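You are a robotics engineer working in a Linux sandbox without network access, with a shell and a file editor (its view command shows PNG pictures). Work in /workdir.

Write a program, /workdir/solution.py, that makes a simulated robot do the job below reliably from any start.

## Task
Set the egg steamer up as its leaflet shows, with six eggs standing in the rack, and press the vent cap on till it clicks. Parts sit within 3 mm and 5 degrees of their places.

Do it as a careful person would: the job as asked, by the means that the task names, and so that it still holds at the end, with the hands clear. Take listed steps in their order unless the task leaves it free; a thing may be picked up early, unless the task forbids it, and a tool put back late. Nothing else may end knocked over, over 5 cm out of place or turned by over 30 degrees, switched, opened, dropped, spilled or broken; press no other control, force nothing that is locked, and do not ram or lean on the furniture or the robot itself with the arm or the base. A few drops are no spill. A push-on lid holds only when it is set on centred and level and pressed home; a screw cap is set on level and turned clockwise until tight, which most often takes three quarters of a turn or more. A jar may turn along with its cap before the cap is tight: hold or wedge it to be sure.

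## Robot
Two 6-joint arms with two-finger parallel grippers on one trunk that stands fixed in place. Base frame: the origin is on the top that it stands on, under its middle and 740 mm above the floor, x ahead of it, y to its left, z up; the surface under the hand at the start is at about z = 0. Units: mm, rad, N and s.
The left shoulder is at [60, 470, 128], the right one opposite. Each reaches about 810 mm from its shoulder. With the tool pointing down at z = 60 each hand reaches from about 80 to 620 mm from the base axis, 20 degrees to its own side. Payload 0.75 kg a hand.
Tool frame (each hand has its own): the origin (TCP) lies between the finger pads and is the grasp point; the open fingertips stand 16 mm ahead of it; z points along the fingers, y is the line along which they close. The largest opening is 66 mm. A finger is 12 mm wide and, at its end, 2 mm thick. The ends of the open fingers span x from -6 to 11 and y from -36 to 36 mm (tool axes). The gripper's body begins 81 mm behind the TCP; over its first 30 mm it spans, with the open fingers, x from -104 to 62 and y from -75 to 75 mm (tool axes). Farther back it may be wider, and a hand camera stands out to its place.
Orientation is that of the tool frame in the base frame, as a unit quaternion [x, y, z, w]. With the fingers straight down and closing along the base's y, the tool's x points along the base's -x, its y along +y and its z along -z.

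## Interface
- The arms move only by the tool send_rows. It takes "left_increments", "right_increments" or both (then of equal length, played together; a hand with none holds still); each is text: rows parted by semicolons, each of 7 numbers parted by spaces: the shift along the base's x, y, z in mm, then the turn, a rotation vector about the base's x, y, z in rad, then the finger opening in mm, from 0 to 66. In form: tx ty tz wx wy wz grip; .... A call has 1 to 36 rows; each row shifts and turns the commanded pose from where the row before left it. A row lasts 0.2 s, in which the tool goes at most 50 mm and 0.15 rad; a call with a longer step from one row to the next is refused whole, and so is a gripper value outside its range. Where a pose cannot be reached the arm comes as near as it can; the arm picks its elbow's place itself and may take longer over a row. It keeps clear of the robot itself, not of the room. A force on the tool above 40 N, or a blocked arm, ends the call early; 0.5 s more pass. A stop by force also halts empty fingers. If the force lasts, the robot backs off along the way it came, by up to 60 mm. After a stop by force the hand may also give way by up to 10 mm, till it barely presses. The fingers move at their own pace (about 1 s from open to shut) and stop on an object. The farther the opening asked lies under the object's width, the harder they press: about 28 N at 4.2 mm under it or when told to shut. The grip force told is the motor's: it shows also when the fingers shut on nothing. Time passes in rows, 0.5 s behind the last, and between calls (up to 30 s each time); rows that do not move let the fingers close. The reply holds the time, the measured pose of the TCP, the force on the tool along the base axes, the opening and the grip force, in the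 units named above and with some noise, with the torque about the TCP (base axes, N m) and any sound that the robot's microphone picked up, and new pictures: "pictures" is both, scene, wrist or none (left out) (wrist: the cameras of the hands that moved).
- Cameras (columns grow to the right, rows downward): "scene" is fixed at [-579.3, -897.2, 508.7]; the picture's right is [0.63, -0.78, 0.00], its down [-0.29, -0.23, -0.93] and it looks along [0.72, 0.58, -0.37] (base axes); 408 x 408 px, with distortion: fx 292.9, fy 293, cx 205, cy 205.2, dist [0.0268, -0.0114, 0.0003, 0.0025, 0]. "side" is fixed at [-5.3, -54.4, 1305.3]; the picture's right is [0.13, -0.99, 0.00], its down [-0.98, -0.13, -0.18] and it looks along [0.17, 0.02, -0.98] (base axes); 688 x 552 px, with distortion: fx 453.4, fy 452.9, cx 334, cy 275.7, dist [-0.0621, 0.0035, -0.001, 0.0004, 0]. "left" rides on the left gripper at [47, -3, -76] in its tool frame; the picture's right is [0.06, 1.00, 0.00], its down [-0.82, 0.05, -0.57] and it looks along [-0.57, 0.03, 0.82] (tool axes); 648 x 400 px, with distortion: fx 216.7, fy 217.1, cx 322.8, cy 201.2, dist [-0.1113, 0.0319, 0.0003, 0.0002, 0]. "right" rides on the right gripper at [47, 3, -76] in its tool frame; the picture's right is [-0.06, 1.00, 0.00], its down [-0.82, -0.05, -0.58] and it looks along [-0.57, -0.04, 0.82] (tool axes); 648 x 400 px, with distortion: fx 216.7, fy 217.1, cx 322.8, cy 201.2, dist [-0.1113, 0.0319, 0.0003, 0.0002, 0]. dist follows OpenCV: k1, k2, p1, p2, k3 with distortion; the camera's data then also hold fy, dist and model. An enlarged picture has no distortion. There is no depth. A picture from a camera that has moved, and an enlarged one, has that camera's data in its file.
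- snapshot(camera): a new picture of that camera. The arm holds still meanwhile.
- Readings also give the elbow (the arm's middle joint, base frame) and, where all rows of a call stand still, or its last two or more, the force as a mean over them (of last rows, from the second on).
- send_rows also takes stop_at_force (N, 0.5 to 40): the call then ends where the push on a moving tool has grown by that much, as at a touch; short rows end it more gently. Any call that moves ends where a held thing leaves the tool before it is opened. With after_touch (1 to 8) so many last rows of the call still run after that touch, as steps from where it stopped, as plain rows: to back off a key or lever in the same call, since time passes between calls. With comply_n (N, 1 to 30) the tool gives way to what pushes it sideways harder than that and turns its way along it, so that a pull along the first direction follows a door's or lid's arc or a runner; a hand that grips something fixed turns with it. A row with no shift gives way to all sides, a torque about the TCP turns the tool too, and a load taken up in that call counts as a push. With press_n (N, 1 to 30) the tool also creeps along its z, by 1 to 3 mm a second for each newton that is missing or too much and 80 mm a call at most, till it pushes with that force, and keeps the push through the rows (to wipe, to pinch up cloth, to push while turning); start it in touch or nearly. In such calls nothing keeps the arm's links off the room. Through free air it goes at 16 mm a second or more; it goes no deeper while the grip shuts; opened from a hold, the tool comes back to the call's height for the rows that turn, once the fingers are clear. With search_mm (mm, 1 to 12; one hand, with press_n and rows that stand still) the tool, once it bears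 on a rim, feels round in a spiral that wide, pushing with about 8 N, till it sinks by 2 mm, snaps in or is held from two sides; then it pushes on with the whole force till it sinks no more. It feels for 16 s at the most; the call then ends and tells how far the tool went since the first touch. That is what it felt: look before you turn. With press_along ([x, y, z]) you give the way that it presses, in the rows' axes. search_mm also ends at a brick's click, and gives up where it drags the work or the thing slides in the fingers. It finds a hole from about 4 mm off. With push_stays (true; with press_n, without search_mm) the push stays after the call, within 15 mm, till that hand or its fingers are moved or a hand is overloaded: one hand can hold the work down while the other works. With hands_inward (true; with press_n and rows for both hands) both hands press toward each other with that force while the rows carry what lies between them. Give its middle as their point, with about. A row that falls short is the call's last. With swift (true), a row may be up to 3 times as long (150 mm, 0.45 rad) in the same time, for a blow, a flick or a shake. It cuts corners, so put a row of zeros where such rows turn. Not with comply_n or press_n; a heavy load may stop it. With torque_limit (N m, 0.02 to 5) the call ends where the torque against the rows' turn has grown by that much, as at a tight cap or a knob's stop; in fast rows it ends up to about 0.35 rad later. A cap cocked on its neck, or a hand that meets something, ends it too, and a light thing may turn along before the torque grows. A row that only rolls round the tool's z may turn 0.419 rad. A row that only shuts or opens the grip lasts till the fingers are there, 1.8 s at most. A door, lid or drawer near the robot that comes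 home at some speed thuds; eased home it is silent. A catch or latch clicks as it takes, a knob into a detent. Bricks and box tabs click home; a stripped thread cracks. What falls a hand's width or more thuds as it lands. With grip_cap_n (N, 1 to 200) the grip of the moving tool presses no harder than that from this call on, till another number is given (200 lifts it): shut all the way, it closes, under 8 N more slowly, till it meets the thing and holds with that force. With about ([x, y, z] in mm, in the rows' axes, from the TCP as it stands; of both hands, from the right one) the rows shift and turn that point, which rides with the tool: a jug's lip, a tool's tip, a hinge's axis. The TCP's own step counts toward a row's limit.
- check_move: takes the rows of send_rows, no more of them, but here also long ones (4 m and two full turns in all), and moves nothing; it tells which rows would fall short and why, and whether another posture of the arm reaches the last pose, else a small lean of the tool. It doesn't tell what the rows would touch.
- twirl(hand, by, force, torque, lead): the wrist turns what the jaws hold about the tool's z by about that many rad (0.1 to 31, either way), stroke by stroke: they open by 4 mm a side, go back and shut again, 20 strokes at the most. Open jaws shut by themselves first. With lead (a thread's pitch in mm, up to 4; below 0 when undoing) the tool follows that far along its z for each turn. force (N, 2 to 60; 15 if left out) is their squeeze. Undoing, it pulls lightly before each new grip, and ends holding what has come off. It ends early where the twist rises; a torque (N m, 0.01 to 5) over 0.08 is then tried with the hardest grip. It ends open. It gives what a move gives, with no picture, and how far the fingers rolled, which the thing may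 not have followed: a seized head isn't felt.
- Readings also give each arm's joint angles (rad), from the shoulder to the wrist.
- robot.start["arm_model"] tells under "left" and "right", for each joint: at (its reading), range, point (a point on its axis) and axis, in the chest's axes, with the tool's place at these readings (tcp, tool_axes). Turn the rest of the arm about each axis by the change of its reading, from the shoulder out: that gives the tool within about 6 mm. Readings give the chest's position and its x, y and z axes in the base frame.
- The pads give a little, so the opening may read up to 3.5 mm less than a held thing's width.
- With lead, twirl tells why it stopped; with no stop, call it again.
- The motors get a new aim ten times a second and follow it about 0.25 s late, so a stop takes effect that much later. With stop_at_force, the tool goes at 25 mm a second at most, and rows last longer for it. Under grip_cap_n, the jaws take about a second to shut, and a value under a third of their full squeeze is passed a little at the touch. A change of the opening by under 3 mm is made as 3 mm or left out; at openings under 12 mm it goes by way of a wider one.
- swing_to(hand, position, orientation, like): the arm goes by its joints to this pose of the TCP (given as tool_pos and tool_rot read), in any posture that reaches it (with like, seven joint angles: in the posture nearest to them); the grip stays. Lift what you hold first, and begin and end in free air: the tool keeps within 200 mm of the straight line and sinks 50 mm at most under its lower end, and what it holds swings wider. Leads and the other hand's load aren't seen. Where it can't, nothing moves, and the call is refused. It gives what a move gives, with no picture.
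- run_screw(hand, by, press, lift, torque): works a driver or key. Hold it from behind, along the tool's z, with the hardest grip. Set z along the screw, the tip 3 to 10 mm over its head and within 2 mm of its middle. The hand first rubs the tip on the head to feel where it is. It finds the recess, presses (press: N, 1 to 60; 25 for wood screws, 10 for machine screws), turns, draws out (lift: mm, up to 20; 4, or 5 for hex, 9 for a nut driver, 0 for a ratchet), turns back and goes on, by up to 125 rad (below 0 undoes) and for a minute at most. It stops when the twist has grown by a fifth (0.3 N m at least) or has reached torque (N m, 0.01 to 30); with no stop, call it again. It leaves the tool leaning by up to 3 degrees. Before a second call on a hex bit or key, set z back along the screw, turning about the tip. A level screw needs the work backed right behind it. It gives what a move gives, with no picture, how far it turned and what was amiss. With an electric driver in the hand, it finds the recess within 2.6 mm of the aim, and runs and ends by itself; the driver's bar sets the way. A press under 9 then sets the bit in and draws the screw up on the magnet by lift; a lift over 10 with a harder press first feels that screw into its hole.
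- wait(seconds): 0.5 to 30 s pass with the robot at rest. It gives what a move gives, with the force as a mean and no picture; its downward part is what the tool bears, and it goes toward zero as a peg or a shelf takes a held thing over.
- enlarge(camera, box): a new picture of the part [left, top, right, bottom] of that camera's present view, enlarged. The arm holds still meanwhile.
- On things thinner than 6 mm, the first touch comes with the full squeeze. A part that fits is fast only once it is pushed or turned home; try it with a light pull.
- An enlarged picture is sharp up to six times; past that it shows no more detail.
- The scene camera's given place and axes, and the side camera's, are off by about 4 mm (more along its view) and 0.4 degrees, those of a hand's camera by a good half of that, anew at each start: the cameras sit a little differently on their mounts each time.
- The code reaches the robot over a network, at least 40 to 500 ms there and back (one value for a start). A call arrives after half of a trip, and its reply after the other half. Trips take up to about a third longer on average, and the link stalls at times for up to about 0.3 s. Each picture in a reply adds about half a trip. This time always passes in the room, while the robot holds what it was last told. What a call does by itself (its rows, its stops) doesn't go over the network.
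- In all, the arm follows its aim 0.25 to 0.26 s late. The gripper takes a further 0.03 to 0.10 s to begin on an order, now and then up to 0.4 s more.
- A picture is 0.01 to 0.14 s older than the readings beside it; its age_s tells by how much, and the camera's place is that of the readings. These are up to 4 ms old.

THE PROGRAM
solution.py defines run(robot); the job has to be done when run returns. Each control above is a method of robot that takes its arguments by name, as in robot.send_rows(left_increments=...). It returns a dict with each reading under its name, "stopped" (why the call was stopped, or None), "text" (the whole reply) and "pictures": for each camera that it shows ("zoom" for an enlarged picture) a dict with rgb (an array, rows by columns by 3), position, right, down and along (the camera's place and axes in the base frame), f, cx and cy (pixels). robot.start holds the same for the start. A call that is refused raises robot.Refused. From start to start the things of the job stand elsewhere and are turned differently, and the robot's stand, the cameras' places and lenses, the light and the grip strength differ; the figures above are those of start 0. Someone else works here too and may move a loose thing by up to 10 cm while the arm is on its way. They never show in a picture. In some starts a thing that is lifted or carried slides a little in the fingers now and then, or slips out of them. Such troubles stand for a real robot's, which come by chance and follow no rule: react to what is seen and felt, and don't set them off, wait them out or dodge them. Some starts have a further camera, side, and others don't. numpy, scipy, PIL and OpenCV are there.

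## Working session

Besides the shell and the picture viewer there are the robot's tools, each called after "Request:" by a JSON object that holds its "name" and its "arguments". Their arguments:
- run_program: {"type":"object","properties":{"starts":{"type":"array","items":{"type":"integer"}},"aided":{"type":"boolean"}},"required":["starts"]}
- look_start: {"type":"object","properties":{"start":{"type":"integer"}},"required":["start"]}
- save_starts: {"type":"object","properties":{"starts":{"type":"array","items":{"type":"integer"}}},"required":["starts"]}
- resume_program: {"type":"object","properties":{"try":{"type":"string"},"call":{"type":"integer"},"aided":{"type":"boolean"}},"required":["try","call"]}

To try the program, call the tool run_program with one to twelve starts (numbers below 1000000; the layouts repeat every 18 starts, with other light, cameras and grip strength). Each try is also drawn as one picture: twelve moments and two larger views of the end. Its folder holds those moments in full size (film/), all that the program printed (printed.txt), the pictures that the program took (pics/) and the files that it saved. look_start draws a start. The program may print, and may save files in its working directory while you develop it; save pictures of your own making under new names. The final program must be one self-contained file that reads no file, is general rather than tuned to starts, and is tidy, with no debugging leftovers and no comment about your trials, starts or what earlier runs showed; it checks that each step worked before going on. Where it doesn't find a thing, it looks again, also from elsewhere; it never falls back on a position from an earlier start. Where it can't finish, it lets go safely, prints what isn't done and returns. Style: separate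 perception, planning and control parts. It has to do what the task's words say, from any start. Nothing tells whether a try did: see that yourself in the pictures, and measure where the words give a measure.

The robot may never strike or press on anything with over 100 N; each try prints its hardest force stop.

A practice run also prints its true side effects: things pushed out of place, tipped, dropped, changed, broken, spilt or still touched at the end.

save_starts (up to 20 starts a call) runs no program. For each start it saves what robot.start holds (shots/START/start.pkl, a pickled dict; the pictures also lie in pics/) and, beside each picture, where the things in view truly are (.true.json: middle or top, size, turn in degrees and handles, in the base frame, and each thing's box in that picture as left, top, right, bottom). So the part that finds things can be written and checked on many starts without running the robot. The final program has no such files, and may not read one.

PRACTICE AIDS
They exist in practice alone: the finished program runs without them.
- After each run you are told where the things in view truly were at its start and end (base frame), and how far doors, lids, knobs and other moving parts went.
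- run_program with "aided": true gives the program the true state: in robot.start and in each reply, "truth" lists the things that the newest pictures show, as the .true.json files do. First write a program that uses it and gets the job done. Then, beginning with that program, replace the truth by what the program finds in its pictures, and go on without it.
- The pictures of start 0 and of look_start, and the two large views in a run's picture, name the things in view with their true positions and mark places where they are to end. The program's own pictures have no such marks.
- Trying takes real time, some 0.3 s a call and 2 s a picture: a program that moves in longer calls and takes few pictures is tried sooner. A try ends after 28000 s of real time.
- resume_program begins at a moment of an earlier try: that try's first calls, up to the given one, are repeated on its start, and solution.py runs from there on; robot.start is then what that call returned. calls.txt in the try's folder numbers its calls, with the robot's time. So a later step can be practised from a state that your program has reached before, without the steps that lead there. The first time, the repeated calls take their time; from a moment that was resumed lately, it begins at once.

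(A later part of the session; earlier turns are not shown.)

```bash
cd /workdir; cat src/60_job.py
```

```text
# =============================================================================
# The job
# =============================================================================

class GiveUp(Exception):
    """The job cannot be finished."""


@dataclass(frozen=True)
class Step:
    """One part to be set on another, at a spot in that one's frame."""
    kind: Kind
    support: Kind
    spot: tuple
    tolerance: tuple = (1.9, 2.2)   # sideways and up: a part farther off is set again


STEPS = (
    Step(DISH, BASE, (0, 0, 21.3), (3.0, 4.5)),
    Step(RACK, BASE, (0, 0, 43.0), (0.9, 2.2)),     # the collar has to fit round it
    *(Step(EGG, RACK, (*hole, 15.6), (2.4, 5.0)) for hole in RACK_HOLES),
    Step(COLLAR, BASE, (0, 0, 43.0), (1.9, 1.8)),
    Step(TIER, COLLAR, (0, 0, 53.3), (1.9, 4.0)),
    *(Step(CUP, TIER, (*hole, 3.8), (2.2, 2.4)) for hole in TIER_HOLES),
    Step(LID, TIER, (0, 0, 11.0), (1.9, 2.6)),
    Step(CAP, LID, (0, 0, 53.6)),
)


class Arms:
    """Lets one hand at a time, `hand`, work over the table while the other is parked."""

    def __init__(self, hands, world, planner):
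        self.hands, self.world, self.planner = hands, world, planner
        self.out = list(self.hands.values())
        self.hand = self.out[0]

    def travel(self, goal):
        self.hand.follow(self.planner.route(self.hand.name, goal), 30 if self.world.held() else 44)

    def view(self, point, height, yaw=0.0, tilt=0.0):
        self.travel(self.planner.viewpoint(self.hand.name, point, height, yaw, tilt))

    def withdraw(self):
        """Rise from among the parts with empty fingers, and let them open on the next move."""
        tool = self.hand.arm.tool()
        self.hand.straight(self.planner.raised(self.hand.name, tool, 45), 12)
        self.hand.opening = 66.0

    def park(self, but=None):
        for hand in [hand for hand in self.out if hand.name != but]:
            self.hand = hand
            self.travel(self.planner.parking(hand.name))
            self.out.remove(hand)

    def use(self, name):
        self.park(but=name)
        self.hand = self.hands[name]
        self.out = [self.hand]
        return self.hand


class Search:
    """Looks round for parts, from the likeliest place to everywhere."""

    SCORES = (0.55, 0.45)       # what counts as found, in the first round and in the last
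    STEAMER_SCORES = (0.48, 0.38)

    def __init__(self, world, eyes, planner, arms):
        self.world, self.eyes, self.planner, self.arms = world, eyes, planner, arms
        self.lead = None        # where something was last seen
        self.calibrated = set()

    def _view(self, hand, point, height, yaw=0.0, tilt=0.0):
        self.arms.use(hand)
        self.arms.view(point, height, yaw, tilt)
        picture = self.eyes.snapshot(hand)
        self.eyes.take_bearings(picture)
        return picture

    def _pictures(self, height, lead=None):
        """One set of pictures after the other, which in the end cover the table."""
        if lead is not None:
            yield [self._view(self.arms.hand.name, lead * (1, 1, 0), 300 + height)]
        self.arms.park()
        yield self.eyes.overview()
        for hand, point in self.planner.scan_points(np.zeros(3) if lead is None else lead):
            yield [self._view(hand, point, 370)]

    def calibrate(self, hand):
        """Learn an arm's errors, once, by looking at the large parts from several postures."""
        if hand in self.calibrated:
            return
        side = np.sign(self.world.arms[hand].linkage.shoulder[1])
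        large = [thing.pose()[:3, 3] for thing in self.world.things if not thing.kind.round]
        middle = np.mean(large, 0) * (1, 1, 0) + (0, 130 * side, 0)
        for height, yaw, tilt in ((340, 0.0, 0.35), (300, 1.1, 0.1), (290, -0.9, 0.2)):
            self.eyes.discover_stand([self._view(hand, middle, height, yaw * side, tilt)])
        self.calibrated.add(hand)

    def survey(self):
        """Look until every part has been seen or the whole table has been looked at."""
        for pictures in self._pictures(0):
            self.eyes.discover(pictures, self.SCORES[0])
            if all(len(self.world.all_of(kind)) == kind.count for kind in PARTS):
                return

    def loose(self, kind, height=0.0):
        """The loose parts of a kind; missing ones are looked for on the table and at `height`."""
        wanted = kind.count if self.lead is not None else len(self.world.seated(kind)) + 1
        for score in self.SCORES:
            pictures, self.lead = self._pictures(height, self.lead), None
            while len(self.world.all_of(kind)) < wanted:
                batch = next(pictures, None)
                if batch is None:
                    break
                self.eyes.discover(batch, score, {0.0, height})
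        if not self.world.loose(kind):
            raise GiveUp("no %s was found" % kind.name)
        return self.world.loose(kind)

    def steamer(self):
        """Find the steamer again after it may have been moved."""
        lead = self.world.all_of(BASE)[0].pose()[:3, 3]
        if not any(self.eyes.rediscover_steamer(pictures, score)
                   for score in self.STEAMER_SCORES for pictures in self._pictures(100, lead)):
            raise GiveUp("the steamer was not found again")
        for seated, loose in itertools.product(self.world.steamer()[1:], self.world.things[:]):
            if (loose in self.world.loose(seated.kind)
                    and distance(loose.pose(), seated.pose()) < 15):
                self.world.forget(loose)    # it was that seated part, seen after the move

    def stance(self, egg):
        """(pose, doubt) of an egg as it shows from two sides, or None if it does not show."""
        guesses, hand = self.eyes.possible_stances(egg), self.arms.hand.name
        views = self.planner.slanting_views(hand, egg.pose()[:3, 3])
        for tool in views:
            self.arms.travel(tool)
            guesses = self.eyes.narrow_stances(self.eyes.look(hand, [egg]), egg, guesses) or guesses
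        return guesses[0][1:] if guesses[0][0] > 0.58 * len(views) else None

    def lose(self, thing):
        self.lead = thing.pose()[:3, 3]
        self.world.forget(thing)


class Job:
    """Works through the leaflet's steps, checking each and trying again where it failed."""

    MOST_TRIES = 16
    CAP_FORCE = 30.0
    EGG_LEAN = 0.08

    def __init__(self, robot):
        self.world = World(robot.start)
        self.eyes = Eyes(robot, self.world)
        hands = {name: Hand(robot, self.world, name) for name in self.world.arms}
        self.planner = Planner(self.world, self.eyes.clutter,
                               lambda name, *path: hands[name].may_follow(*path))
        self.arms = Arms(hands, self.world, self.planner)
        self.search = Search(self.world, self.eyes, self.planner, self.arms)
        self.tries, self.placings = Counter(), Counter()
        self.off_place = set()      # seated parts that are to be slid into place
        self.studied = set()        # loose eggs that have been looked at from two sides
        self.surveyed = self.steamer_lost = self.clicked = False

    # ---- the state of the work

    def seat_of(self, step):
        spot = np.array(step.spot, float)
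        if step.kind is COLLAR:     # midway in the groove between the base's wall and the rack
            spot[:2] = self.world.all_of(RACK)[0].local[:2, 3] / 2
        return Seat(self.world.all_of(step.support)[0], pose(origin=spot))

    def part_at(self, step):
        return next((thing for thing in self.world.seated(step.kind)
                     if distance(thing.local, pose(origin=step.spot)) < 15), None)

    def open_steps(self):
        return [step for step in STEPS if self.part_at(step) in (None, *self.off_place)]

    def next_step(self):
        """The first open step.

        Of like steps, one whose place has a part lying on it comes first, else the
        farthest, so that no part is carried over its like.
        """
        first = self.open_steps()[0]
        loose = [thing.pose() for thing in self.world.loose(first.kind)]
        if first.kind.count == 1 or not loose:
            return first
        seats = {step: self.seat_of(step).pose()
                 for step in self.open_steps() if step.kind is first.kind}
        gaps = {step: min(distance(frame, seat) for frame in loose) for step, seat in seats.items()}
        if min(gaps.values()) < 2 * first.kind.radius:
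            return min(gaps, key=gaps.get)
        middle = self.seat_of(first).support.pose()
        toward = (max(loose, key=lambda frame: distance(frame, middle)) - middle)[:2, 3]
        return min(seats, key=lambda step: seats[step][:2, 3] @ toward)

    def sits_well(self, thing, leeway=1.0):
        """Whether a part is in one of its places; more is allowed the oftener it has been set."""
        if thing.kind is CAP:
            return self.clicked
        return any((self.seat_of(step).misfit(thing) - 0.3 * max(0, self.placings[step] - 1)
                    < np.multiply(step.tolerance, leeway)).all()
                   for step in STEPS if step.kind is thing.kind)

    def judge(self, thing, leeway=1.0):
        """Mark a part that sits badly to be slid into place, or count it as loose again."""
        self.off_place.discard(thing)
        if self.sits_well(thing, leeway):
            return
        close = distance(thing.local, pose()) < 8 and lean(thing.local) < 0.1
        if close and thing.kind in SLIDING_GRIPS:
            self.off_place.add(thing)
        else:
            self.world.restart(thing, thing.pose(), spread(1.5, 1, 0.01, 0.015))

    # ---- looking

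    def sight_steamer(self, picture):
        if not self.eyes.follow_steamer(picture):
            self.steamer_lost = True
            raise Mishap("the steamer is not where it was")

    def sight_load(self, thing, support=None):
        """Check that a part is still held, and measure it together with what it is to go on.

        Returns whether the part showed near where it was thought to hang.
        """
        hand, grip = self.arms.hand, GRIPS[thing.kind]
        if not hand.holds(thing.kind):
            raise Mishap("the %s is no longer held" % thing.kind.name)
        picture = self.eyes.look(hand.name, [thing, support or thing])
        self.world.loosen(thing, grip.doubt(thing.local, 0.4, 0.2 * grip.play))
        slid = grip.doubt(thing.local, 4, grip.slip, across=0.12)
        fit = self.eyes.update(picture, thing, slid, gain=0.15)
        if support:
            self.sight_steamer(picture)
        return fit is not None

    def study(self, egg, allowed_lean=-1.0):
        """Find out how an egg stands; one that leans more than is allowed is to be picked."""
        stance = self.search.stance(egg)
        if stance and lean(stance[0]) > allowed_lean:
            self.world.restart(egg, *stance)
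            self.studied.add(egg)
        elif not stance and not egg.support:
            self.eyes.let_downs.append((EGG, egg.pose()))
            self.search.lose(egg)

    def inspect(self, step):
        """Look at the parts of the kind just set, and at what may have been pushed with them."""
        support, astray = self.seat_of(step).support, spread(6, 5, 0.08, 0.06)
        middle = support.pose()[:3, 3] + (step.spot[2] + step.kind.top) * UP
        if step.kind is EGG:
            self.study(self.part_at(step), self.EGG_LEAN + 0.02 * max(0, self.placings[step] - 1))
        doubtful, seen = self.world.seated(step.kind), set()
        for yaw in (0.0, 1.2):
            self.arms.view(middle, middle[2] + 165, yaw)
            picture = self.eyes.look(self.arms.hand.name, doubtful + self.world.all_of(BASE))
            self.sight_steamer(picture)
            if step.kind in (CUP, CAP):
                self.eyes.update(picture, support, astray)
            seen |= {thing for thing in doubtful if self.eyes.update(picture, thing, astray)}
            doubtful = [thing for thing in doubtful
                        if not (thing in seen and self.sits_well(thing))]
            if not doubtful:
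                break
        for thing in self.world.seated(step.kind):
            if thing in seen or self.clicked:
                self.judge(thing)
            else:
                self.search.lose(thing)
        if step.kind in (EGG, CUP, CAP):
            self.judge(support, leeway=1.6)
        if step in self.open_steps():
            if step.kind is COLLAR:
                self.judge(self.world.all_of(RACK)[0])
            raise Mishap("the %s is not in its place" % step.kind.name)

    # ---- picking and placing

    def sight_loose(self, thing, first):
        """Look closely at a part that is about to be picked."""
        picture = self.eyes.look(self.arms.hand.name, [thing])
        if first and thing.kind is EGG and thing not in self.studied:
            if not self.eyes.stands_upright(picture, thing):
                self.study(thing)
                raise Mishap("the egg was not plainly standing where it was seen")
        if not self.eyes.confirm(picture, thing, first):
            self.search.lose(thing)
            raise Mishap("the %s is not where it was seen" % thing.kind.name)

    def pick(self, thing, plan):
        hand, grip = self.arms.hand, GRIPS[thing.kind]
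        self.arms.travel(self.planner.hover(hand.name, thing.pose() @ plan.grasp))
        self.sight_loose(thing, first=True)
        hand.set_fingers(plan.opening)
        tool = thing.pose() @ plan.grasp
        height = thing.points()[:, 2].max() + 6 - apply(tool, FINGERTIP)[2]
        hand.straight(self.planner.raised(hand.name, tool, height), 20)
        self.sight_loose(thing, first=False)
        self.planner.bad_grasps.append(tool)
        hand.settle(thing.pose() @ plan.grasp, 1.2, 1.5, tries=3)
        hand.set_fingers(0, grip.force)
        self.studied.discard(thing)
        if not hand.holds(thing.kind):
            hand.set_fingers(plan.opening)
            raise Mishap("the fingers did not close on the %s as they should" % thing.kind.name)
        self.planner.bad_grasps.pop()
        local = grip.hanging(hand.arm.tool(), thing.pose())
        self.world.restart(thing, local, grip.doubt(local, 1.5, grip.play), holder=hand.arm)
        hand.straight(shifted(hand.arm.tool(), (15 if thing.kind.round else 35) * UP), 10)
        self.sight_load(thing)

    def carry(self, thing, seats):
        """Bring the held part over one of the seats; returns it and the height for letting go."""
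        hand = self.arms.hand
        for _ in range(3):
            held_as, chosen = thing.local, self.planner.setting_down(hand.name, thing, seats)
            if not chosen:
                raise Mishap("the %s cannot be set down as it is held" % thing.kind.name)
            seat, drop = chosen
            goal = shifted(seat.pose() @ inverse(held_as), drop * UP)
            above = shifted(goal, 24 * UP)
            low_way = thing.kind.round and self.planner.low_route(hand.name, thing, above)
            if low_way:
                hand.follow(low_way, 16)
            else:
                self.arms.travel(self.planner.raised(hand.name, goal, 68))
            if not self.sight_load(thing, seat.support) and seat.support:
                raise Mishap("the %s has shifted too far in the fingers" % thing.kind.name)
            if np.linalg.norm((thing.local - held_as)[:3, 3]) < 3.5 or not thing.kind.round:
                break
        return seat, drop

    def lower(self, thing, seats):
        """Bring the held part down to one of the seats, and return that seat."""
        hand = self.arms.hand
        seat, drop = self.carry(thing, seats)

        def goal(height):
            return shifted(seat.pose() @ inverse(thing.local), (drop + height) * UP)

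        for _ in range(4):
            hand.straight(goal(16))
            self.sight_load(thing, seat.support)
            hand.settle(goal(0), 0.5, 1.3, tries=4, pace=8, point=thing.local[:3, 3])
            self.world.jostle()
            self.sight_load(thing, seat.support)
            if not seat.final or (seat.misfit(thing, drop) < (0.8, 2.0)).all():
                return seat
        if (seat.misfit(thing, drop) > (3.0, 6.0)).any():
            raise Mishap("the %s could not be brought over its place" % thing.kind.name)
        return seat

    def release(self, thing, seat):
        self.arms.hand.set_fingers(GRIPS[thing.kind].release)
        self.let_lie(thing, seat)

    def let_lie(self, thing, seat):
        doubt = spread(1.5, 1, min(0.03, 1 / thing.kind.half_size[1]), 0.015)
        self.world.restart(thing, seat.local, doubt, support=seat.support)
        self.arms.withdraw()

    def put_aside(self, thing):
        """Free the hand after a mishap: put the part on the table, if it is still held."""
        hand = self.arms.hand
        self.steamer_lost = True    # it may have been pushed
        if hand.holds(thing.kind):
            spots = self.planner.free_spots(thing, {hand.name})
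            if self.planner.setting_down(hand.name, thing, spots):
                self.release(thing, self.lower(thing, spots))
                return
            self.arms.travel(self.planner.laying_down(hand.name, thing, spots))
        self.search.lose(thing)
        hand.set_fingers(GRIPS[thing.kind].release)
        self.arms.withdraw()

    # ---- the steps

    def reconsider(self, step, thing):
        """Look anew at a part that no grasp reaches: it may be seen wrongly, or be in its place."""
        seat = self.seat_of(step)
        self.arms.use(self.planner.nearest_hand(thing.pose()))
        if step.kind is EGG and thing not in self.studied:
            self.study(thing)
        elif (seat.misfit(thing) < np.multiply(step.tolerance, 1.5)).all():
            local = inverse(seat.support.pose()) @ thing.pose()
            self.world.restart(thing, local, spread(1.5, 1, 0.02, 0.015), support=seat.support)
            self.placings[step] += 1
            self.inspect(step)
            return
        else:
            self.search.lose(thing)
        raise Mishap("no way was found to take the " + step.kind.name)

    def advance(self, step):
        """Bring a part to its place, or to where the other hand can take it there."""
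        seat = self.seat_of(step)
        things = self.search.loose(step.kind, seat.pose()[2, 3] + step.kind.bottom)
        nearest = min(things, key=lambda thing: distance(thing.pose(), seat.pose()))
        if distance(nearest.pose(), seat.support.pose()) < seat.support.kind.radius:
            things = [nearest]      # it is in the way of any other
        thing, plan = self.planner.next_move(things, seat, self.arms.hand.name)
        if not plan:
            self.reconsider(step, nearest)
            return
        self.search.calibrate(plan.hand)
        hand = self.arms.use(plan.hand)
        self.pick(thing, plan)
        seat = self.lower(thing, [plan.seat])
        if seat.support and step.kind is COLLAR:
            hand.bed_in(shifted(seat.pose() @ inverse(thing.local), -0.5 * UP))
        if seat.support and step.kind is CAP:
            self.clicked = hand.press(self.CAP_FORCE)
        self.release(thing, seat)
        if seat.support:
            self.placings[step] += seat.final
            self.inspect(step)
        else:
            self.planner.relays[thing] += 1

    def adjust(self, step):
        """Slide a part that lies a little off its place, without lifting it."""
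        thing, grip = self.part_at(step), SLIDING_GRIPS[step.kind]
        plan = self.planner.sliding(thing, self.seat_of(step), self.arms.hand.name)
        if plan:
            self.search.calibrate(plan.hand)
            hand = self.arms.use(plan.hand)
            self.arms.travel(self.planner.raised(hand.name, thing.pose() @ plan.grasp, 70))
            hand.set_fingers(plan.opening)
            self.sight_steamer(self.eyes.look(hand.name, self.world.steamer()))
            hand.settle(thing.pose() @ plan.grasp, 0.6, 1.5, tries=4, pace=10)
            try:
                hand.set_fingers(0, grip.force)
                goal = plan.seat.pose() @ plan.grasp
                hand.drag(shifted(goal, (hand.arm.tool() - goal)[2, 3] * UP))
                if step.kind is COLLAR:
                    hand.bed_in(shifted(goal, -0.5 * UP))
            finally:
                hand.set_fingers(grip.release)
            self.world.jostle()
            self.let_lie(thing, plan.seat)
        self.placings[step] += 1
        self.inspect(step)

    def attempt(self, step):
        """Do whatever is needed next on the way to a step."""
        if not self.surveyed:
            self.search.survey()
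            self.search.loose(BASE)
            self.surveyed = True
        if self.world.held():
            self.put_aside(self.world.held())
        if self.steamer_lost:
            self.search.steamer()
            self.steamer_lost = False
        if self.part_at(step):
            self.adjust(step)
        else:
            self.advance(step)

    def work(self):
        for hand in self.world.arms:
            self.world.sight_fingers(self.eyes.lenses[hand])
        while self.open_steps():
            step = self.next_step()
            self.tries[step] += 1
            if self.tries[step] > self.MOST_TRIES:
                raise GiveUp("the %s could not be set in its place" % step.kind.name)
            try:
                self.attempt(step)
            except Mishap as mishap:
                if step.kind is EGG and self.arms.hand.heard("crash"):
                    raise GiveUp("an egg was heard to break")
                print("Trying again, as %s." % mishap)
                if not self.world.held():
                    with contextlib.suppress(Mishap):
                        self.arms.withdraw()

    def leave(self):
        """Put down whatever is held and take the hands away."""
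        for _ in range(3):
            with contextlib.suppress(Mishap):
                if self.world.held():
                    self.put_aside(self.world.held())
                self.arms.park()
                return


def run(robot):
    job = Job(robot)
    try:
        job.work()
        print("The steamer is set up and its vent cap has clicked.")
    except Exception as reason:     # whatever ends the job, the hands let go safely
        missing = [step.kind.name for step in job.open_steps()]
        print("Stopped, as %s. Not done: %s." % (reason, ", ".join(missing)))
    job.leave()
```

```bash
cd /workdir; cat src/40_planning.py
```

```text
# =============================================================================
# Planning
# =============================================================================

DOWN = turn_y(np.pi)
HALVES = (0.0, np.pi)
QUARTERS = (np.pi / 2, -np.pi / 2)


@dataclass
class Grip:
    """How one kind of part is held."""
    holds: list         # (frame between the pads, which close along its y; cost of that hold)
    depth: float        # how far the fingertips reach past that frame
    width: float        # the opening that is read while the part is held
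    approach: float     # opening on the way down to the part
    release: float      # opening when letting go
    force: float = 200
    pitches: tuple = (0, 0.15, 0.3, 0.45, 0.6)
    drop: float = 1.0   # height above its seat at which the part is let go
    play: float = 0.04  # by how much the part may turn as the fingers take it
    slip: float = 0.15  # by how much it may turn if it slips
    sag: float = 0.0    # by how much it tips for each mm that its middle lies beside the pads

    def fits(self, opening):
        return opening > 0.35 * self.width and abs(opening - self.width) < 3 + 0.08 * self.width

    def grasps(self):
        """Every tool pose, in the part's frame, from which the part can be held, with its cost."""
        pitches = sorted({sign * pitch for pitch in self.pitches for sign in (-1, 1)})
        for (hold, cost), pitch in itertools.product(self.holds, pitches):
            yield hold @ pose(turn_y(pitch) @ DOWN) @ pose(origin=-self.pinch), cost

    @property
    def pinch(self):
        """The point between the pads, in the tool frame."""
        return FINGERTIP - self.depth * UP

    def doubt(self, local, shift, spin, across=1.0):
        """Covariance of a held part's pose `local` if it may shift and turn between the pads.

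        Against the pads it gives only by the share `across` of what it does along them.
        """
        sigmas = np.array([shift, shift * across, shift, spin * across, spin, spin * across])
        pivot = lever(self.pinch, local[:3, 3]) * sigmas
        return pivot @ pivot.T

    def hanging(self, tool, frame):
        """The pose in the tool frame that a part takes on as it is lifted from `frame`."""
        local = inverse(tool) @ frame
        tip = turn(self.sag * np.cross(tool[2, :3], local[:3, 3] - self.pinch))
        return pose(tip, self.pinch - tip @ self.pinch) @ local


def wall_holds(offset, z, slant):
    """Holds on the walls, best in the middle of a long one."""
    holds = []
    for quarter, (along, cost) in itertools.product(range(4), ((0, 0), (-12, 6), (12, 6))):
        short = quarter % 2
        wall_frame = pose(turn_z(quarter * np.pi / 2)) @ pose(
            turn((-slant, 0, 0)), (along, STACK_CORE[1 - short] + offset, z))
        holds += [(wall_frame @ pose(turn_z(yaw)), cost + 8 * short) for yaw in HALVES]
    return holds


def centre_holds(z, yaws):
    return [(pose(turn_z(yaw), z * UP), 0) for yaw in yaws]


GRIPS = {
    DISH: Grip(wall_holds(18.5, 15, 0.24), 4, 1.6, 14, 13, drop=16.5),
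    RACK: Grip(centre_holds(22, HALVES), 8, 5, 36, 24),
    EGG: Grip(centre_holds(0, ALL_ROUND), 8, 41.5, 60, 49, 12, drop=2.5, play=0.01,
              pitches=(0, 0.2, 0.4, 0.6, 0.8, 0.95, 1.25, 1.6, 1.9, 2.2, 2.5, 2.8)),
    COLLAR: Grip(wall_holds(31.5, 45, 0.0), 8, 2.7, 28, 16, drop=10.0, sag=0.0006),
    TIER: Grip(centre_holds(24, QUARTERS), 8, 5, 36, 24),
    CUP: Grip(centre_holds(19, ALL_ROUND), 6, 50, 66, 64, 4),
    LID: Grip(centre_holds(46, ALL_ROUND), 5, 32.4, 54, 48),
    CAP: Grip(centre_holds(9, ALL_ROUND), 5, 29, 52, 44, drop=7.0, play=0.01, slip=0.02),
}
# For parts that are slid where they lie. The rack's fin is free of eggs at its ends.
SLIDING_GRIPS = {
    RACK: Grip([(pose(turn_z(yaw), (x, 0, 30)), 0) for yaw in HALVES for x in (-20, 20)],
               4, 5, 15, 15),
    COLLAR: GRIPS[COLLAR],
}


@dataclass
class Seat:
    """A place for a part: `local` on the thing `support`, or on the table without one."""
    support: Thing
    local: np.ndarray

    @property
    def final(self):
        """Whether a part stays here, rather than being taken again."""
        return self.support is not None and lean(self.local) < 0.1

    def turned(self, yaw):
        return Seat(self.support, self.local @ pose(turn_z(yaw)))

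    def pose(self):
        return self.support.pose() @ self.local if self.support else self.local

    def misfit(self, thing, height=0.0):
        """How far a thing is from `height` above this seat: sideways, and up at its highest."""
        kind, local = thing.kind, inverse(shifted(self.pose(), height * UP)) @ thing.pose()
        skew = 0 if kind.round else abs(wrapped(heading(local), np.pi))
        rises = apply(local, kind.skin)[:, 2] - kind.skin[:, 2]
        return np.array([np.hypot(*local[:2, 3]) + 0.5 * skew * kind.half_size[0], rises.max()])

    def drop(self, kind):
        return GRIPS[kind].drop if self.support else 0.5


@dataclass
class Plan:
    hand: str
    grasp: np.ndarray       # the tool's pose in the part's frame
    seat: Seat
    cost: float
    opening: float = None   # of the fingers on their way to the part


def cheapest(plans):
    return min((plan for plan in plans if plan and np.isfinite(plan.cost)),
               default=None, key=lambda plan: plan.cost)


class Terrain:
    """The heights of what stands on the table, and the way that keeps lowest over them."""

    CELL = 5.0
    BESIDE, ABOVE = 11.0, 13.0  # room that is kept from things, as a load may slide in the fingers
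    LOWEST = 17.0               # height at which the bare table is crossed
    HARMLESS_FALL = 20.0
    SLOPE = 2.5                 # of the way up and down
    POINTS = level_grid(*TABLE, CELL, 0)

    def __init__(self, heights, bodies):
        self.heights = np.float32(heights)
        for kind, frame in bodies:
            points = apply(frame, kind.skin)
            levels = 2 * np.ceil(points[:, 2] / 2)
            for level in np.unique(levels):
                hull = cv2.convexHull(self._cells(points[levels >= level]))
                layer = cv2.fillPoly(np.zeros_like(self.heights), [hull], level)
                self.heights = np.maximum(self.heights, layer)

    def _cells(self, points):
        return np.int32(np.round((points[..., :2] - TABLE[0]) / self.CELL))

    def _disc(self, radius):
        offsets = np.arange(-(radius // self.CELL), radius // self.CELL + 1) * self.CELL
        return np.uint8(np.hypot(offsets, offsets[:, None]) <= radius)

    def _passing_heights(self, load):
        """For each cell, the least height of a point round which the points `load` are carried."""
        reach, ground = np.hypot(*load[:, :2].T), np.maximum(self.heights, self.LOWEST - self.ABOVE)
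        radii = (0, 10, 16, 21, 26, 32, 40, 50, 65, 85, 110, 140, 180)
        return self.ABOVE + np.max(
            [cv2.dilate(ground, self._disc(outer + self.BESIDE)) - load[reach >= inner, 2].min()
             for inner, outer in zip(radii, radii[1:]) if inner < reach.max()], 0)

    def _cheapest_cells(self, costs, start, goal):
        """The cells (rows, columns) of the cheapest way between two points."""
        numbers = np.arange(costs.size).reshape(costs.shape)
        steps = np.array([(0, 1), (1, 0), (1, 1), (1, -1), (1, 2), (2, 1), (1, -2), (2, -1)])
        here = numbers[2:-2, 2:-2].reshape(-1, 1)
        there = here + steps @ (costs.shape[1], 1)
        weights = np.hypot(*steps.T) * (costs.flat[here] + costs.flat[there])
        links = coo_matrix((weights.ravel(), (here.repeat(len(steps)), there.ravel())),
                           (costs.size, costs.size))
        inner = np.subtract(costs.shape, 3)
        first, last = (numbers[tuple(np.clip(self._cells(end)[::-1], 2, inner))]
                       for end in (start, goal))
        following = dijkstra(links.tocsr(), False, last, return_predecessors=True)[1]
        way = [first]
        while way[-1] != last:
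            way.append(following[way[-1]])
        return np.unravel_index(way, costs.shape)

    def way(self, start, goal, load, tolls):
        """Evenly spaced points from above `start` to above `goal`; cells cost `tolls` extra."""
        passing = self._passing_heights(load)
        fall = passing + load[:, 2].min() - cv2.erode(self.heights, self._disc(10))
        costs = 1 + tolls + 0.02 * passing + 0.15 * np.maximum(0, fall - self.HARMLESS_FALL)
        cells = self._cheapest_cells(cv2.GaussianBlur(costs, (0, 0), 1.5), start, goal)
        corners = np.vstack([start, self.POINTS[cells][1:-1], goal])[:, :2]
        along = np.r_[0, np.cumsum(np.linalg.norm(np.diff(corners, axis=0), axis=1) + 1e-6)]
        marks = np.linspace(0, along[-1], 12 + int(along[-1] / 8))
        points = np.transpose([np.interp(marks, along, axis) for axis in corners.T])
        points[1:-1] = gaussian_filter1d(points, 1.2, axis=0, mode="nearest")[1:-1]
        columns, rows = np.clip(self._cells(points), 0, np.subtract(passing.shape[::-1], 1)).T
        ramps = self.SLOPE * np.maximum(0, np.abs(marks - marks[:, None]) - self.CELL)
        return np.c_[points, (passing[rows, columns] - ramps).max(1)]


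class Planner:
    """Chooses grasps and paths from the present estimate of the world."""

    CRUISE = 110.0          # loose things on the table are lower than this
    PICK_RISE, PLACE_RISE = 40.0, 70.0      # straight way needed above a grasp and a seat
    RELAY_COST = 16.0       # of putting a part down for the other hand to take
    MAST = Kind("mast", [Solid([(-9, 0), (52, 0), (52, 45), (32, 60), (32, 400), (-9, 400)])])
    ARM_FOOT = Kind("arm foot", [Solid([(-9, 0), (112, 0), (112, 14), (84, 14), (84, 170),
                                        (-9, 170)])])
    LEAFLET_FOOT, LEAFLET_SLOPE = 535.0, 0.6    # leaflets lean at the back of the table

    def __init__(self, world, clutter, permits):
        """`permits(hand, tools, opening)` tells whether the robot lets a hand follow a path."""
        self.world, self.clutter, self.permits = world, clutter, permits
        self.fixtures = [(self.MAST, pose())] + [
            (self.ARM_FOOT, pose(origin=arm.linkage.shoulder * (1, 1, 0)))
            for arm in world.arms.values()]
        self.bad_grasps = []    # tool poses at which picking has failed
        self.relays = Counter()     # how often each part has been put down on its way

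    # ---- costs

    def parts(self, but=None):
        return [(thing.kind, thing.pose()) for thing in self.world.things
                if thing is not but and not thing.holder]

    def bodies(self, but=None):
        return self.fixtures + self.parts(but)

    def stands(self):
        return [] if self.clutter.stand is None else [(EGG_STAND, self.clutter.stand)]

    @staticmethod
    def laden_skin(arm, thing):
        """Points on a hand and on the thing that it holds, in the tool frame."""
        return np.vstack([hand_skin(arm.opening), apply(thing.local, thing.kind.skin)])

    @staticmethod
    def clearance(points, bodies):
        """Least distance of points from the bodies, up to 20 mm."""
        least = 20.0
        for kind, frame in bodies:
            local = apply(inverse(frame), points)
            near = ((np.hypot(local[:, 0], local[:, 1]) < kind.radius + least)
                    & (local[:, 2] < kind.top + least))
            if near.any():
                least = min(least, kind.clearance(local[near]).min())
        return least

    def posture_cost(self, hand, tool, rise):
        """Cost of working at a tool pose; infinite if it or the way above is out of reach."""
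        arm = self.world.arms[hand]
        tilt = np.pi - lean(tool)
        if tilt > 1.0:
            return np.inf
        q = arm.solve(tool)
        if arm.linkage.margin(q) < 0.06:
            return np.inf
        if arm.linkage.margin(arm.solve(shifted(tool, rise * UP))) < 0.05:
            return np.inf
        return (8 * tilt + 10 * tilt ** 2 + 0.05 * q[5] ** 2 + 0.5 * q[3] ** 2
                + 6 * max(0, 0.6 - arm.linkage.margin(q)) ** 2)

    def crowding_cost(self, tool, opening, bodies):
        """Cost of what lies round the hand at a pose; infinite if it would touch."""
        points = apply(tool, hand_skin(opening))
        gap = self.clearance(np.vstack([points, points + 12 * UP, points + 30 * UP]), bodies)
        if gap < 0.5 or points[:, 2].min() < 1:
            return np.inf
        leaflet = (points[:, 0] - self.LEAFLET_FOOT - self.LEAFLET_SLOPE * points[:, 2]).max()
        clutter = self.clutter.around(points) * np.clip((self.CRUISE - points[:, 2]) / 50, 0, 1)
        return (20 / (gap + 2) + 0.05 * max(0, leaflet + 15)
                + 2 * clutter.max() + 8 * clutter.mean())

    def guard_cost(self, hand, tool, opening):
        """Cost of a grasp at or beyond the bounds that the robot keeps round its own body."""
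        if (self.clearance(apply(tool, hand_skin(opening)), self.fixtures) >= 20
                and all(distance(tool, frame) > 210 for _, frame in self.fixtures)):
            return 0
        path = self.route(hand, self.hover(hand, tool))
        path += [self.raised(hand, tool, self.PICK_RISE), tool]
        inward = unit((self.world.arms[hand].linkage.shoulder - tool[:3, 3]) * (1, 1, 0))
        if not self.permits(hand, path, opening):
            return np.inf
        return 0 if self.permits(hand, path + [shifted(tool, 5 * inward)], opening) else 8

    def repeat_cost(self, tool):
        return sum(10 * (np.abs(twist_between(tool, bad) / np.repeat([25, 0.5], 3)).max() < 1)
                   for bad in self.bad_grasps)

    # ---- grasps and seats

    def next_move(self, things, seat, working):
        """(thing, plan) for the part that is easiest to bring to a seat, or toward it."""
        moves, hands = [], {hand: 3 * (hand != working) for hand in self.world.arms}
        for thing in sorted(things, key=lambda thing: distance(thing.pose(), seat.pose()))[:3]:
            plan = self.transfer(thing, [seat], hands)
            if not plan or plan.cost > self.RELAY_COST + 6:
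                plan = cheapest([plan, self.relay(thing, seat), self.righting(thing, seat, hands)])
            if plan:
                moves.append((thing, plan))
            if plan and plan.cost < 8:
                break
        return min(moves, default=(None, None), key=lambda move: move[1].cost)

    def nearest_hand(self, frame):
        arms = self.world.arms
        return min(arms, key=lambda hand: distance(pose(origin=arms[hand].linkage.shoulder), frame))

    def relay(self, thing, seat):
        """A plan to put a thing down where the hand that is nearest to its seat can take it."""
        arms, frame, taker = self.world.arms, thing.pose(), self.nearest_hand(seat.pose())
        efforts = {hand: self.reach_cost(hand, frame[:3, 3]) + 3 * (hand != taker) for hand in arms}
        cost = self.RELAY_COST * (1 + self.relays[thing])
        for giver in sorted(efforts, key=efforts.get):
< truncated lines 315-320 >
...aw @ turn_y(1.58), place))
                         for yaw, place in zip(turns, places)]
                plans.append(self.transfer(thing, lying, {giver: 2.5 * cost}))
            if cheapest(plans):
                break
        return cheapest(plans)

    def righting(self, thing, seat, hands):
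        """A plan to set a lying egg in its hole less askew, from where it can be stood up."""
        plans, bodies = [], self.bodies(thing)
        for tilt in np.arange(0.4, lean(thing.pose()) - 0.5, 0.4) if thing.kind is EGG else ():
            seats = []
            for yaw in ALL_ROUND[::2]:
                nestled = shifted(seat.local, turn_z(yaw) @ (4.3 * np.sin(2 * tilt), 0, 2))
                askew = Seat(seat.support, leaning_egg(nestled, yaw, tilt))
                skin = apply(askew.pose(), EGG.skin)
                if self.clearance(skin[skin[:, 2] > seat.pose()[2, 3] - 4], bodies) > 3:
                    seats.append(askew)
            cost = 12 + 8 * tilt + 5 * tilt ** 2
            plans.append(self.transfer(thing, seats, {hand: hands[hand] + cost for hand in hands}))
        return cheapest(plans)

    def reach_cost(self, hand, point):
        """Cost of taking something at a point, with the fingers leaning as far as is needed."""
        outward = turn_z(bearing(self.world.arms[hand].linkage.shoulder, point))
        tools = [pose(outward @ turn_y(-tilt) @ DOWN, point) for tilt in (0, 0.3, 0.6)]
        return min(self.posture_cost(hand, tool, self.PLACE_RISE) for tool in tools)

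    def free_spots(self, thing, hands):
        """The best few seats on the bare table that all the given hands can reach."""
        kind, bodies, spots = thing.kind, self.bodies(thing) + self.stands(), []
        room = 340 if lean(thing.pose()) > 1 else 200   # a hand that leans needs more of it
        for x, y in itertools.product(np.arange(100, 480, 25), np.arange(-700, 701, 25)):
            point = np.array([x, y, 35.0])
            cost = sum(self.reach_cost(hand, point) for hand in hands)
            cost += 20 * sum(np.linalg.norm(point - foot[:3, 3]) < room
                             for _, foot in self.fixtures)
            for yaw in (0.0, np.pi / 2)[:2 - kind.round] if np.isfinite(cost) else ():
                frame = pose(turn_z(yaw), (x, y, -kind.bottom))
                area = apply(frame, np.vstack([kind.skin * (0.5, 0.5, 1), kind.skin]))
                rim_points = area + 22 * unit((area - frame[:3, 3]) * (1, 1, 0))
                if self.clearance(area, bodies) > 12:
                    clutter = self.clutter.around(np.vstack([area, rim_points])).max()
                    spots.append((cost + 30 * clutter - 0.2 * self.clearance(rim_points, bodies)
                                  + 0.005 * distance(frame, thing.pose()), frame))
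        return [Seat(None, frame) for _, frame in sorted(spots, key=lambda spot: spot[0])[:3]]

    def transfer(self, thing, seats, hands):
        """The cheapest way to put a thing on one of the seats; `hands` gives each hand's cost."""
        kind, frame, bodies = thing.kind, thing.pose(), self.bodies(thing)
        if self.clearance(frame[None, :3, 3] * (1, 1, 0), self.stands()) > 5:
            bodies += self.stands()
        picks = []
        for hand, (grasp, cost) in itertools.product(hands, GRIPS[kind].grasps()):
            tool = frame @ grasp
            if abs(tool[2, 1]) < 0.3:
                cost += hands[hand] + self.posture_cost(hand, tool, self.PICK_RISE)
                picks.append((cost + self.repeat_cost(tool) + 20 * tool[2, 1] ** 2, hand, grasp))
        best, known = None, {}
        for cost, hand, grasp in sorted(picks, key=lambda pick: pick[0]):
            if not cost < (best.cost if best else np.inf):
                break
            crowding, opening = self.approaching(GRIPS[kind], frame @ grasp, bodies)
            plan = np.isfinite(crowding) and self.placing(kind, hand, grasp, seats, bodies, known)
            if plan and cost + crowding + plan.cost < (best.cost if best else np.inf):
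                cost += crowding + plan.cost + self.guard_cost(hand, frame @ grasp, opening)
                best = cheapest([best, Plan(hand, grasp, plan.seat, cost, opening)])
        return best

    def approaching(self, grip, tool, bodies):
        """(cost, opening) for coming down to a grasp, with narrower fingers where it is tight."""
        cost = self.crowding_cost(tool, grip.approach, bodies)
        if cost < 7:
            return cost, grip.approach
        narrow = (grip.approach + 2 * grip.release) / 3
        return min((cost, grip.approach), (3 + self.crowding_cost(tool, narrow, bodies), narrow))

    def placing(self, kind, hand, grasp, seats, bodies, known, rise=PLACE_RISE, extra=0.0):
        """The cheapest seat for a part held with this grasp; `known` keeps costs found before."""
        best, grip = None, GRIPS[kind]
        for seat, yaw in itertools.product(seats, ALL_ROUND if kind.round else HALVES):
            seat = seat.turned(yaw)
            tool = shifted(seat.pose() @ grasp, (seat.drop(kind) + extra) * UP)
            if abs(tool[2, 1]) > abs(grasp[2, 1]) + 0.14:
                continue
            key = (hand, *np.round(tool[:3].ravel(), 2))
            if key not in known:
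                known[key] = self.posture_cost(hand, tool, rise)
                if np.isfinite(known[key]):
                    opening = grip.release if seat.final else grip.approach
                    known[key] += self.crowding_cost(tool, opening, bodies)
            if known[key] < (best.cost if best else np.inf):
                best = Plan(hand, grasp, seat, known[key])
        return best

    def sliding(self, thing, seat, working):
        """A plan to slide a thing to a seat close by, or None."""
        grip, frame, bodies = SLIDING_GRIPS[thing.kind], thing.pose(), self.bodies(thing)
        seat = seat.turned(np.pi * (frame[:3, 0] @ seat.pose()[:3, 0] < 0))
        plans = []
        for hand, (grasp, cost) in itertools.product(self.world.arms, grip.grasps()):
            cost += 3 * (hand != working) + self.posture_cost(hand, frame @ grasp, self.PLACE_RISE)
            if np.isfinite(cost):
                cost += self.crowding_cost(frame @ grasp, grip.approach, bodies)
            plans.append(Plan(hand, grasp, seat, cost, grip.approach))
        return cheapest(plans)

    def setting_down(self, hand, thing, seats):
        """(seat, height above it at which to let go) for a thing as it is now held, or None."""
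        for extra in (0.0, 2.0, 4.0):
            plan = self.placing(thing.kind, hand, inverse(thing.local), seats, self.bodies(), {},
                                self.PLACE_RISE / 2, extra)
            if plan:
                return plan.seat, plan.seat.drop(thing.kind) + extra
        return None

    def laying_down(self, hand, thing, seats):
        """A tool pose that lays a thing hanging askew on the table, at the first seat if any."""
        arm = self.world.arms[hand]
        place = (seats[0].pose() if seats else thing.pose())[:3, 3]
        tool = pose(turn_z(bearing(arm.linkage.shoulder, place)) @ DOWN)
        points, middle = apply(tool, self.laden_skin(arm, thing)), (tool @ thing.local)[:3, 3]
        return shifted(tool, np.r_[place[:2] - middle[:2], 2 - points[:, 2].min()])

    # ---- paths

    def raised(self, hand, tool, rise):
        """The pose above a tool pose, drawn in toward the shoulder if it is out of reach."""
        arm = self.world.arms[hand]
        inward = unit((arm.linkage.shoulder - tool[:3, 3]) * (1, 1, 0))
        for drawn in range(0, 250, 5):
            above = shifted(tool, rise * UP + drawn * inward)
            if arm.solve(above)[2] > 0.22:
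                break
        return above

    def hover(self, hand, tool):
        """The pose from which a part is looked at before it is taken."""
        return self.raised(hand, tool @ pose(origin=-90 * UP), 0)

    def kept_out(self, hand, tool, radius):
        """The pose pushed out to at least `radius` from the arm's own foot."""
        outward = (tool[:3, 3] - self.world.arms[hand].linkage.shoulder) * (1, 1, 0)
        return shifted(tool, unit(outward) * max(0, radius - np.linalg.norm(outward)))

    def terrain(self, ends):
        """What a way between two points has to clear; unknown things are taken to be tall."""
        points, stands = Terrain.POINTS, self.stands()
        unknown = self.clutter.around(points) >= 0.5
        for end in ends:
            unknown &= np.linalg.norm(points - end * (1, 1, 0), axis=2) > 70
        for kind, frame in self.fixtures + stands:
            unknown &= kind.clearance(apply(inverse(frame), points + 10 * UP)) > 25
        heights = np.where(unknown, self.CRUISE, 0 if stands else EGG_STAND.top)
        return Terrain(heights, stands + self.parts())

    def low_route(self, hand, thing, goal):
        """Tool poses that carry a small part so low that a fall would not harm it, or None."""
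        arm = self.world.arms[hand]
        shoulder = arm.linkage.shoulder
        skin = self.laden_skin(arm, thing)
        middle, first, last = thing.local[:3, 3], arm.q, arm.solve(goal)
        ends = np.array([apply(arm.tool(), middle), apply(goal, middle)])
        load = np.vstack([(skin - middle) @ arm.tool(q)[:3, :3].T
                          for q in np.linspace(first, last, 7)])
        tolls = np.maximum(0, np.linalg.norm(Terrain.POINTS - shoulder, axis=2)
                           - max(520, *np.linalg.norm(ends * (1, 1, 0) - shoulder, axis=1)) - 10)
        for _, frame in self.fixtures:
            tolls += np.maximum(0, 215 - np.linalg.norm(Terrain.POINTS - frame[:3, 3], axis=2)) / 8
        points = self.terrain(ends).way(*ends, load, tolls)
        tools = []
        for point, share in zip(points, (1 - np.cos(np.linspace(0, np.pi, len(points)))) / 2):
            tool = arm.tool(first + share * (last - first))
            swing = bearing(shoulder, point) - bearing(shoulder, apply(tool, middle))
            rotation = turn_z(swing) @ tool[:3, :3]
            tools.append(pose(rotation, point - rotation @ middle))
        below_start, below_goal = map(int, points[[0, -1], 2] < ends[:, 2])
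        tools = tools[below_start:len(tools) - below_goal] + [goal]
        postures = np.array([arm.solve(tool) for tool in tools])
        swept = np.vstack([apply(tool, skin) for tool in tools])
        if (min(map(arm.linkage.margin, postures)) < 0.045
                or np.abs(np.diff(postures, axis=0)).max() > 1
                or self.clearance(swept, self.bodies()) < 0.5):
            return None
        near_body = self.clearance(swept, self.fixtures) < 20
        return None if near_body and not self.permits(hand, tools[:36], arm.opening) else tools

    def route(self, hand, goal):
        """Tool poses that lead to a goal over everything in the way."""
        arm, held = self.world.arms[hand], self.world.held()
        skin = hand_skin(66)
        if held and held.holder is arm:
            skin = np.vstack([skin, apply(held.local, held.kind.skin)])
        start, bodies = arm.tool(), self.bodies()
        lows = [apply(end, skin)[:, 2].min() for end in (start, goal)]
        way = twist_between(start, goal)
        short = np.hypot(*way[:2]) + 120 * np.linalg.norm(way[3:]) < 45
        lowest = min(lows) if short else np.clip(0 if held else max(lows), self.CRUISE, 190)
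        best, heights = None, np.arange(lowest, max(lowest + 1, 260), 15)
        for height, radius in itertools.product(heights, (0, 320)):
            ends = [self.raised(hand, end, height - low) if height > low + 1 else end
                    for end, low in zip((start, goal), lows)]
            turns = [self.kept_out(hand, end, radius) for end in ends]
            between = np.linspace(arm.solve(turns[0]), arm.solve(turns[1]), 3 if short else 20)
            gap = self.clearance(np.vstack([apply(arm.tool(q), skin) for q in between]), bodies)
            if best is None or gap > best[0] + 2:
                best = gap, [ends[0], *turns, ends[1]]
            if gap > (4 if short else 17):
                break
        over = best[1]
        rise, sink = (min(above[2, 3] - end[2, 3], self.PICK_RISE)
                      for above, end in ((over[0], start), (over[-1], goal)))
        return [self.raised(hand, start, rise), *over, self.raised(hand, goal, sink), goal]

    def aimed(self, hand, rotation, ahead, point, height):
        """The tool pose with its camera at `height` and a point `ahead` of the fingers' line."""
        sight = rotation @ (-ahead, 0, 1)
        eye = point - sight * (height - point[2]) / -sight[2]
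        return pose(rotation, eye - rotation @ self.world.arms[hand].camera_seat[:3, 3])

    def viewpoint(self, hand, point, height, yaw=0.0, tilt=0.0):
        """A tool pose from which the hand's camera has a point in clear view."""
        shoulder = self.world.arms[hand].linkage.shoulder
        rotation = turn_z(bearing(shoulder, point) + yaw) @ turn_y(-tilt) @ DOWN
        ideal = self.aimed(hand, rotation, 0.22, point, height)
        return self.raised(hand, self.kept_out(hand, ideal, 190), 0)

    def slanting_views(self, hand, point):
        """Two tool poses, a quarter turn apart, from which a point is seen at a slant."""
        views = []
        for yaw in ALL_ROUND:
            rotation = turn_z(yaw) @ turn_y(-0.2) @ DOWN
            ideal = self.aimed(hand, rotation, 0.75, point, self.CRUISE + 100)
            tool = self.raised(hand, self.kept_out(hand, ideal, 200), 0)
            cost = self.posture_cost(hand, tool, 0) + self.crowding_cost(tool, 66, self.bodies())
            views.append((min(cost, 99) + 0.3 * distance(tool, ideal), tool))
        pair = min(zip(views, views[6:] + views[:6]), key=lambda pair: pair[0][0] + pair[1][0])
        return [tool for cost, tool in pair if cost < 99]

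    def scan_points(self, near):
        """(hand, point) pairs from which the hands' cameras cover the table, nearest first."""
        shoulders = {hand: arm.linkage.shoulder for hand, arm in self.world.arms.items()}
        rings = ((420, (-1.15, -0.45, 0.3)), (200, (-1.2, 0.0, 1.2)), (590, (-0.75, 0.05)))
        points = []
        for hand in sorted(shoulders, key=lambda hand: np.linalg.norm(shoulders[hand] - near)):
            side = np.sign(shoulders[hand][1])
            own = [shoulders[hand] * (1, 1, 0) + turn_z(side * angle) @ (radius, 0, 0)
                   for radius, angles in rings for angle in angles]
            own.sort(key=lambda point: np.linalg.norm(point - near))
            points += [(hand, point) for point in own]
        return points

    def parking(self, hand):
        """A pose out to the side, from which the arm hides little of the table."""
        shoulder = self.world.arms[hand].linkage.shoulder
        out = turn_z(np.sign(shoulder[1]) * 1.6)
        return pose(out @ DOWN, shoulder * (1, 1, 0) + out @ (320, 0, 230))
```

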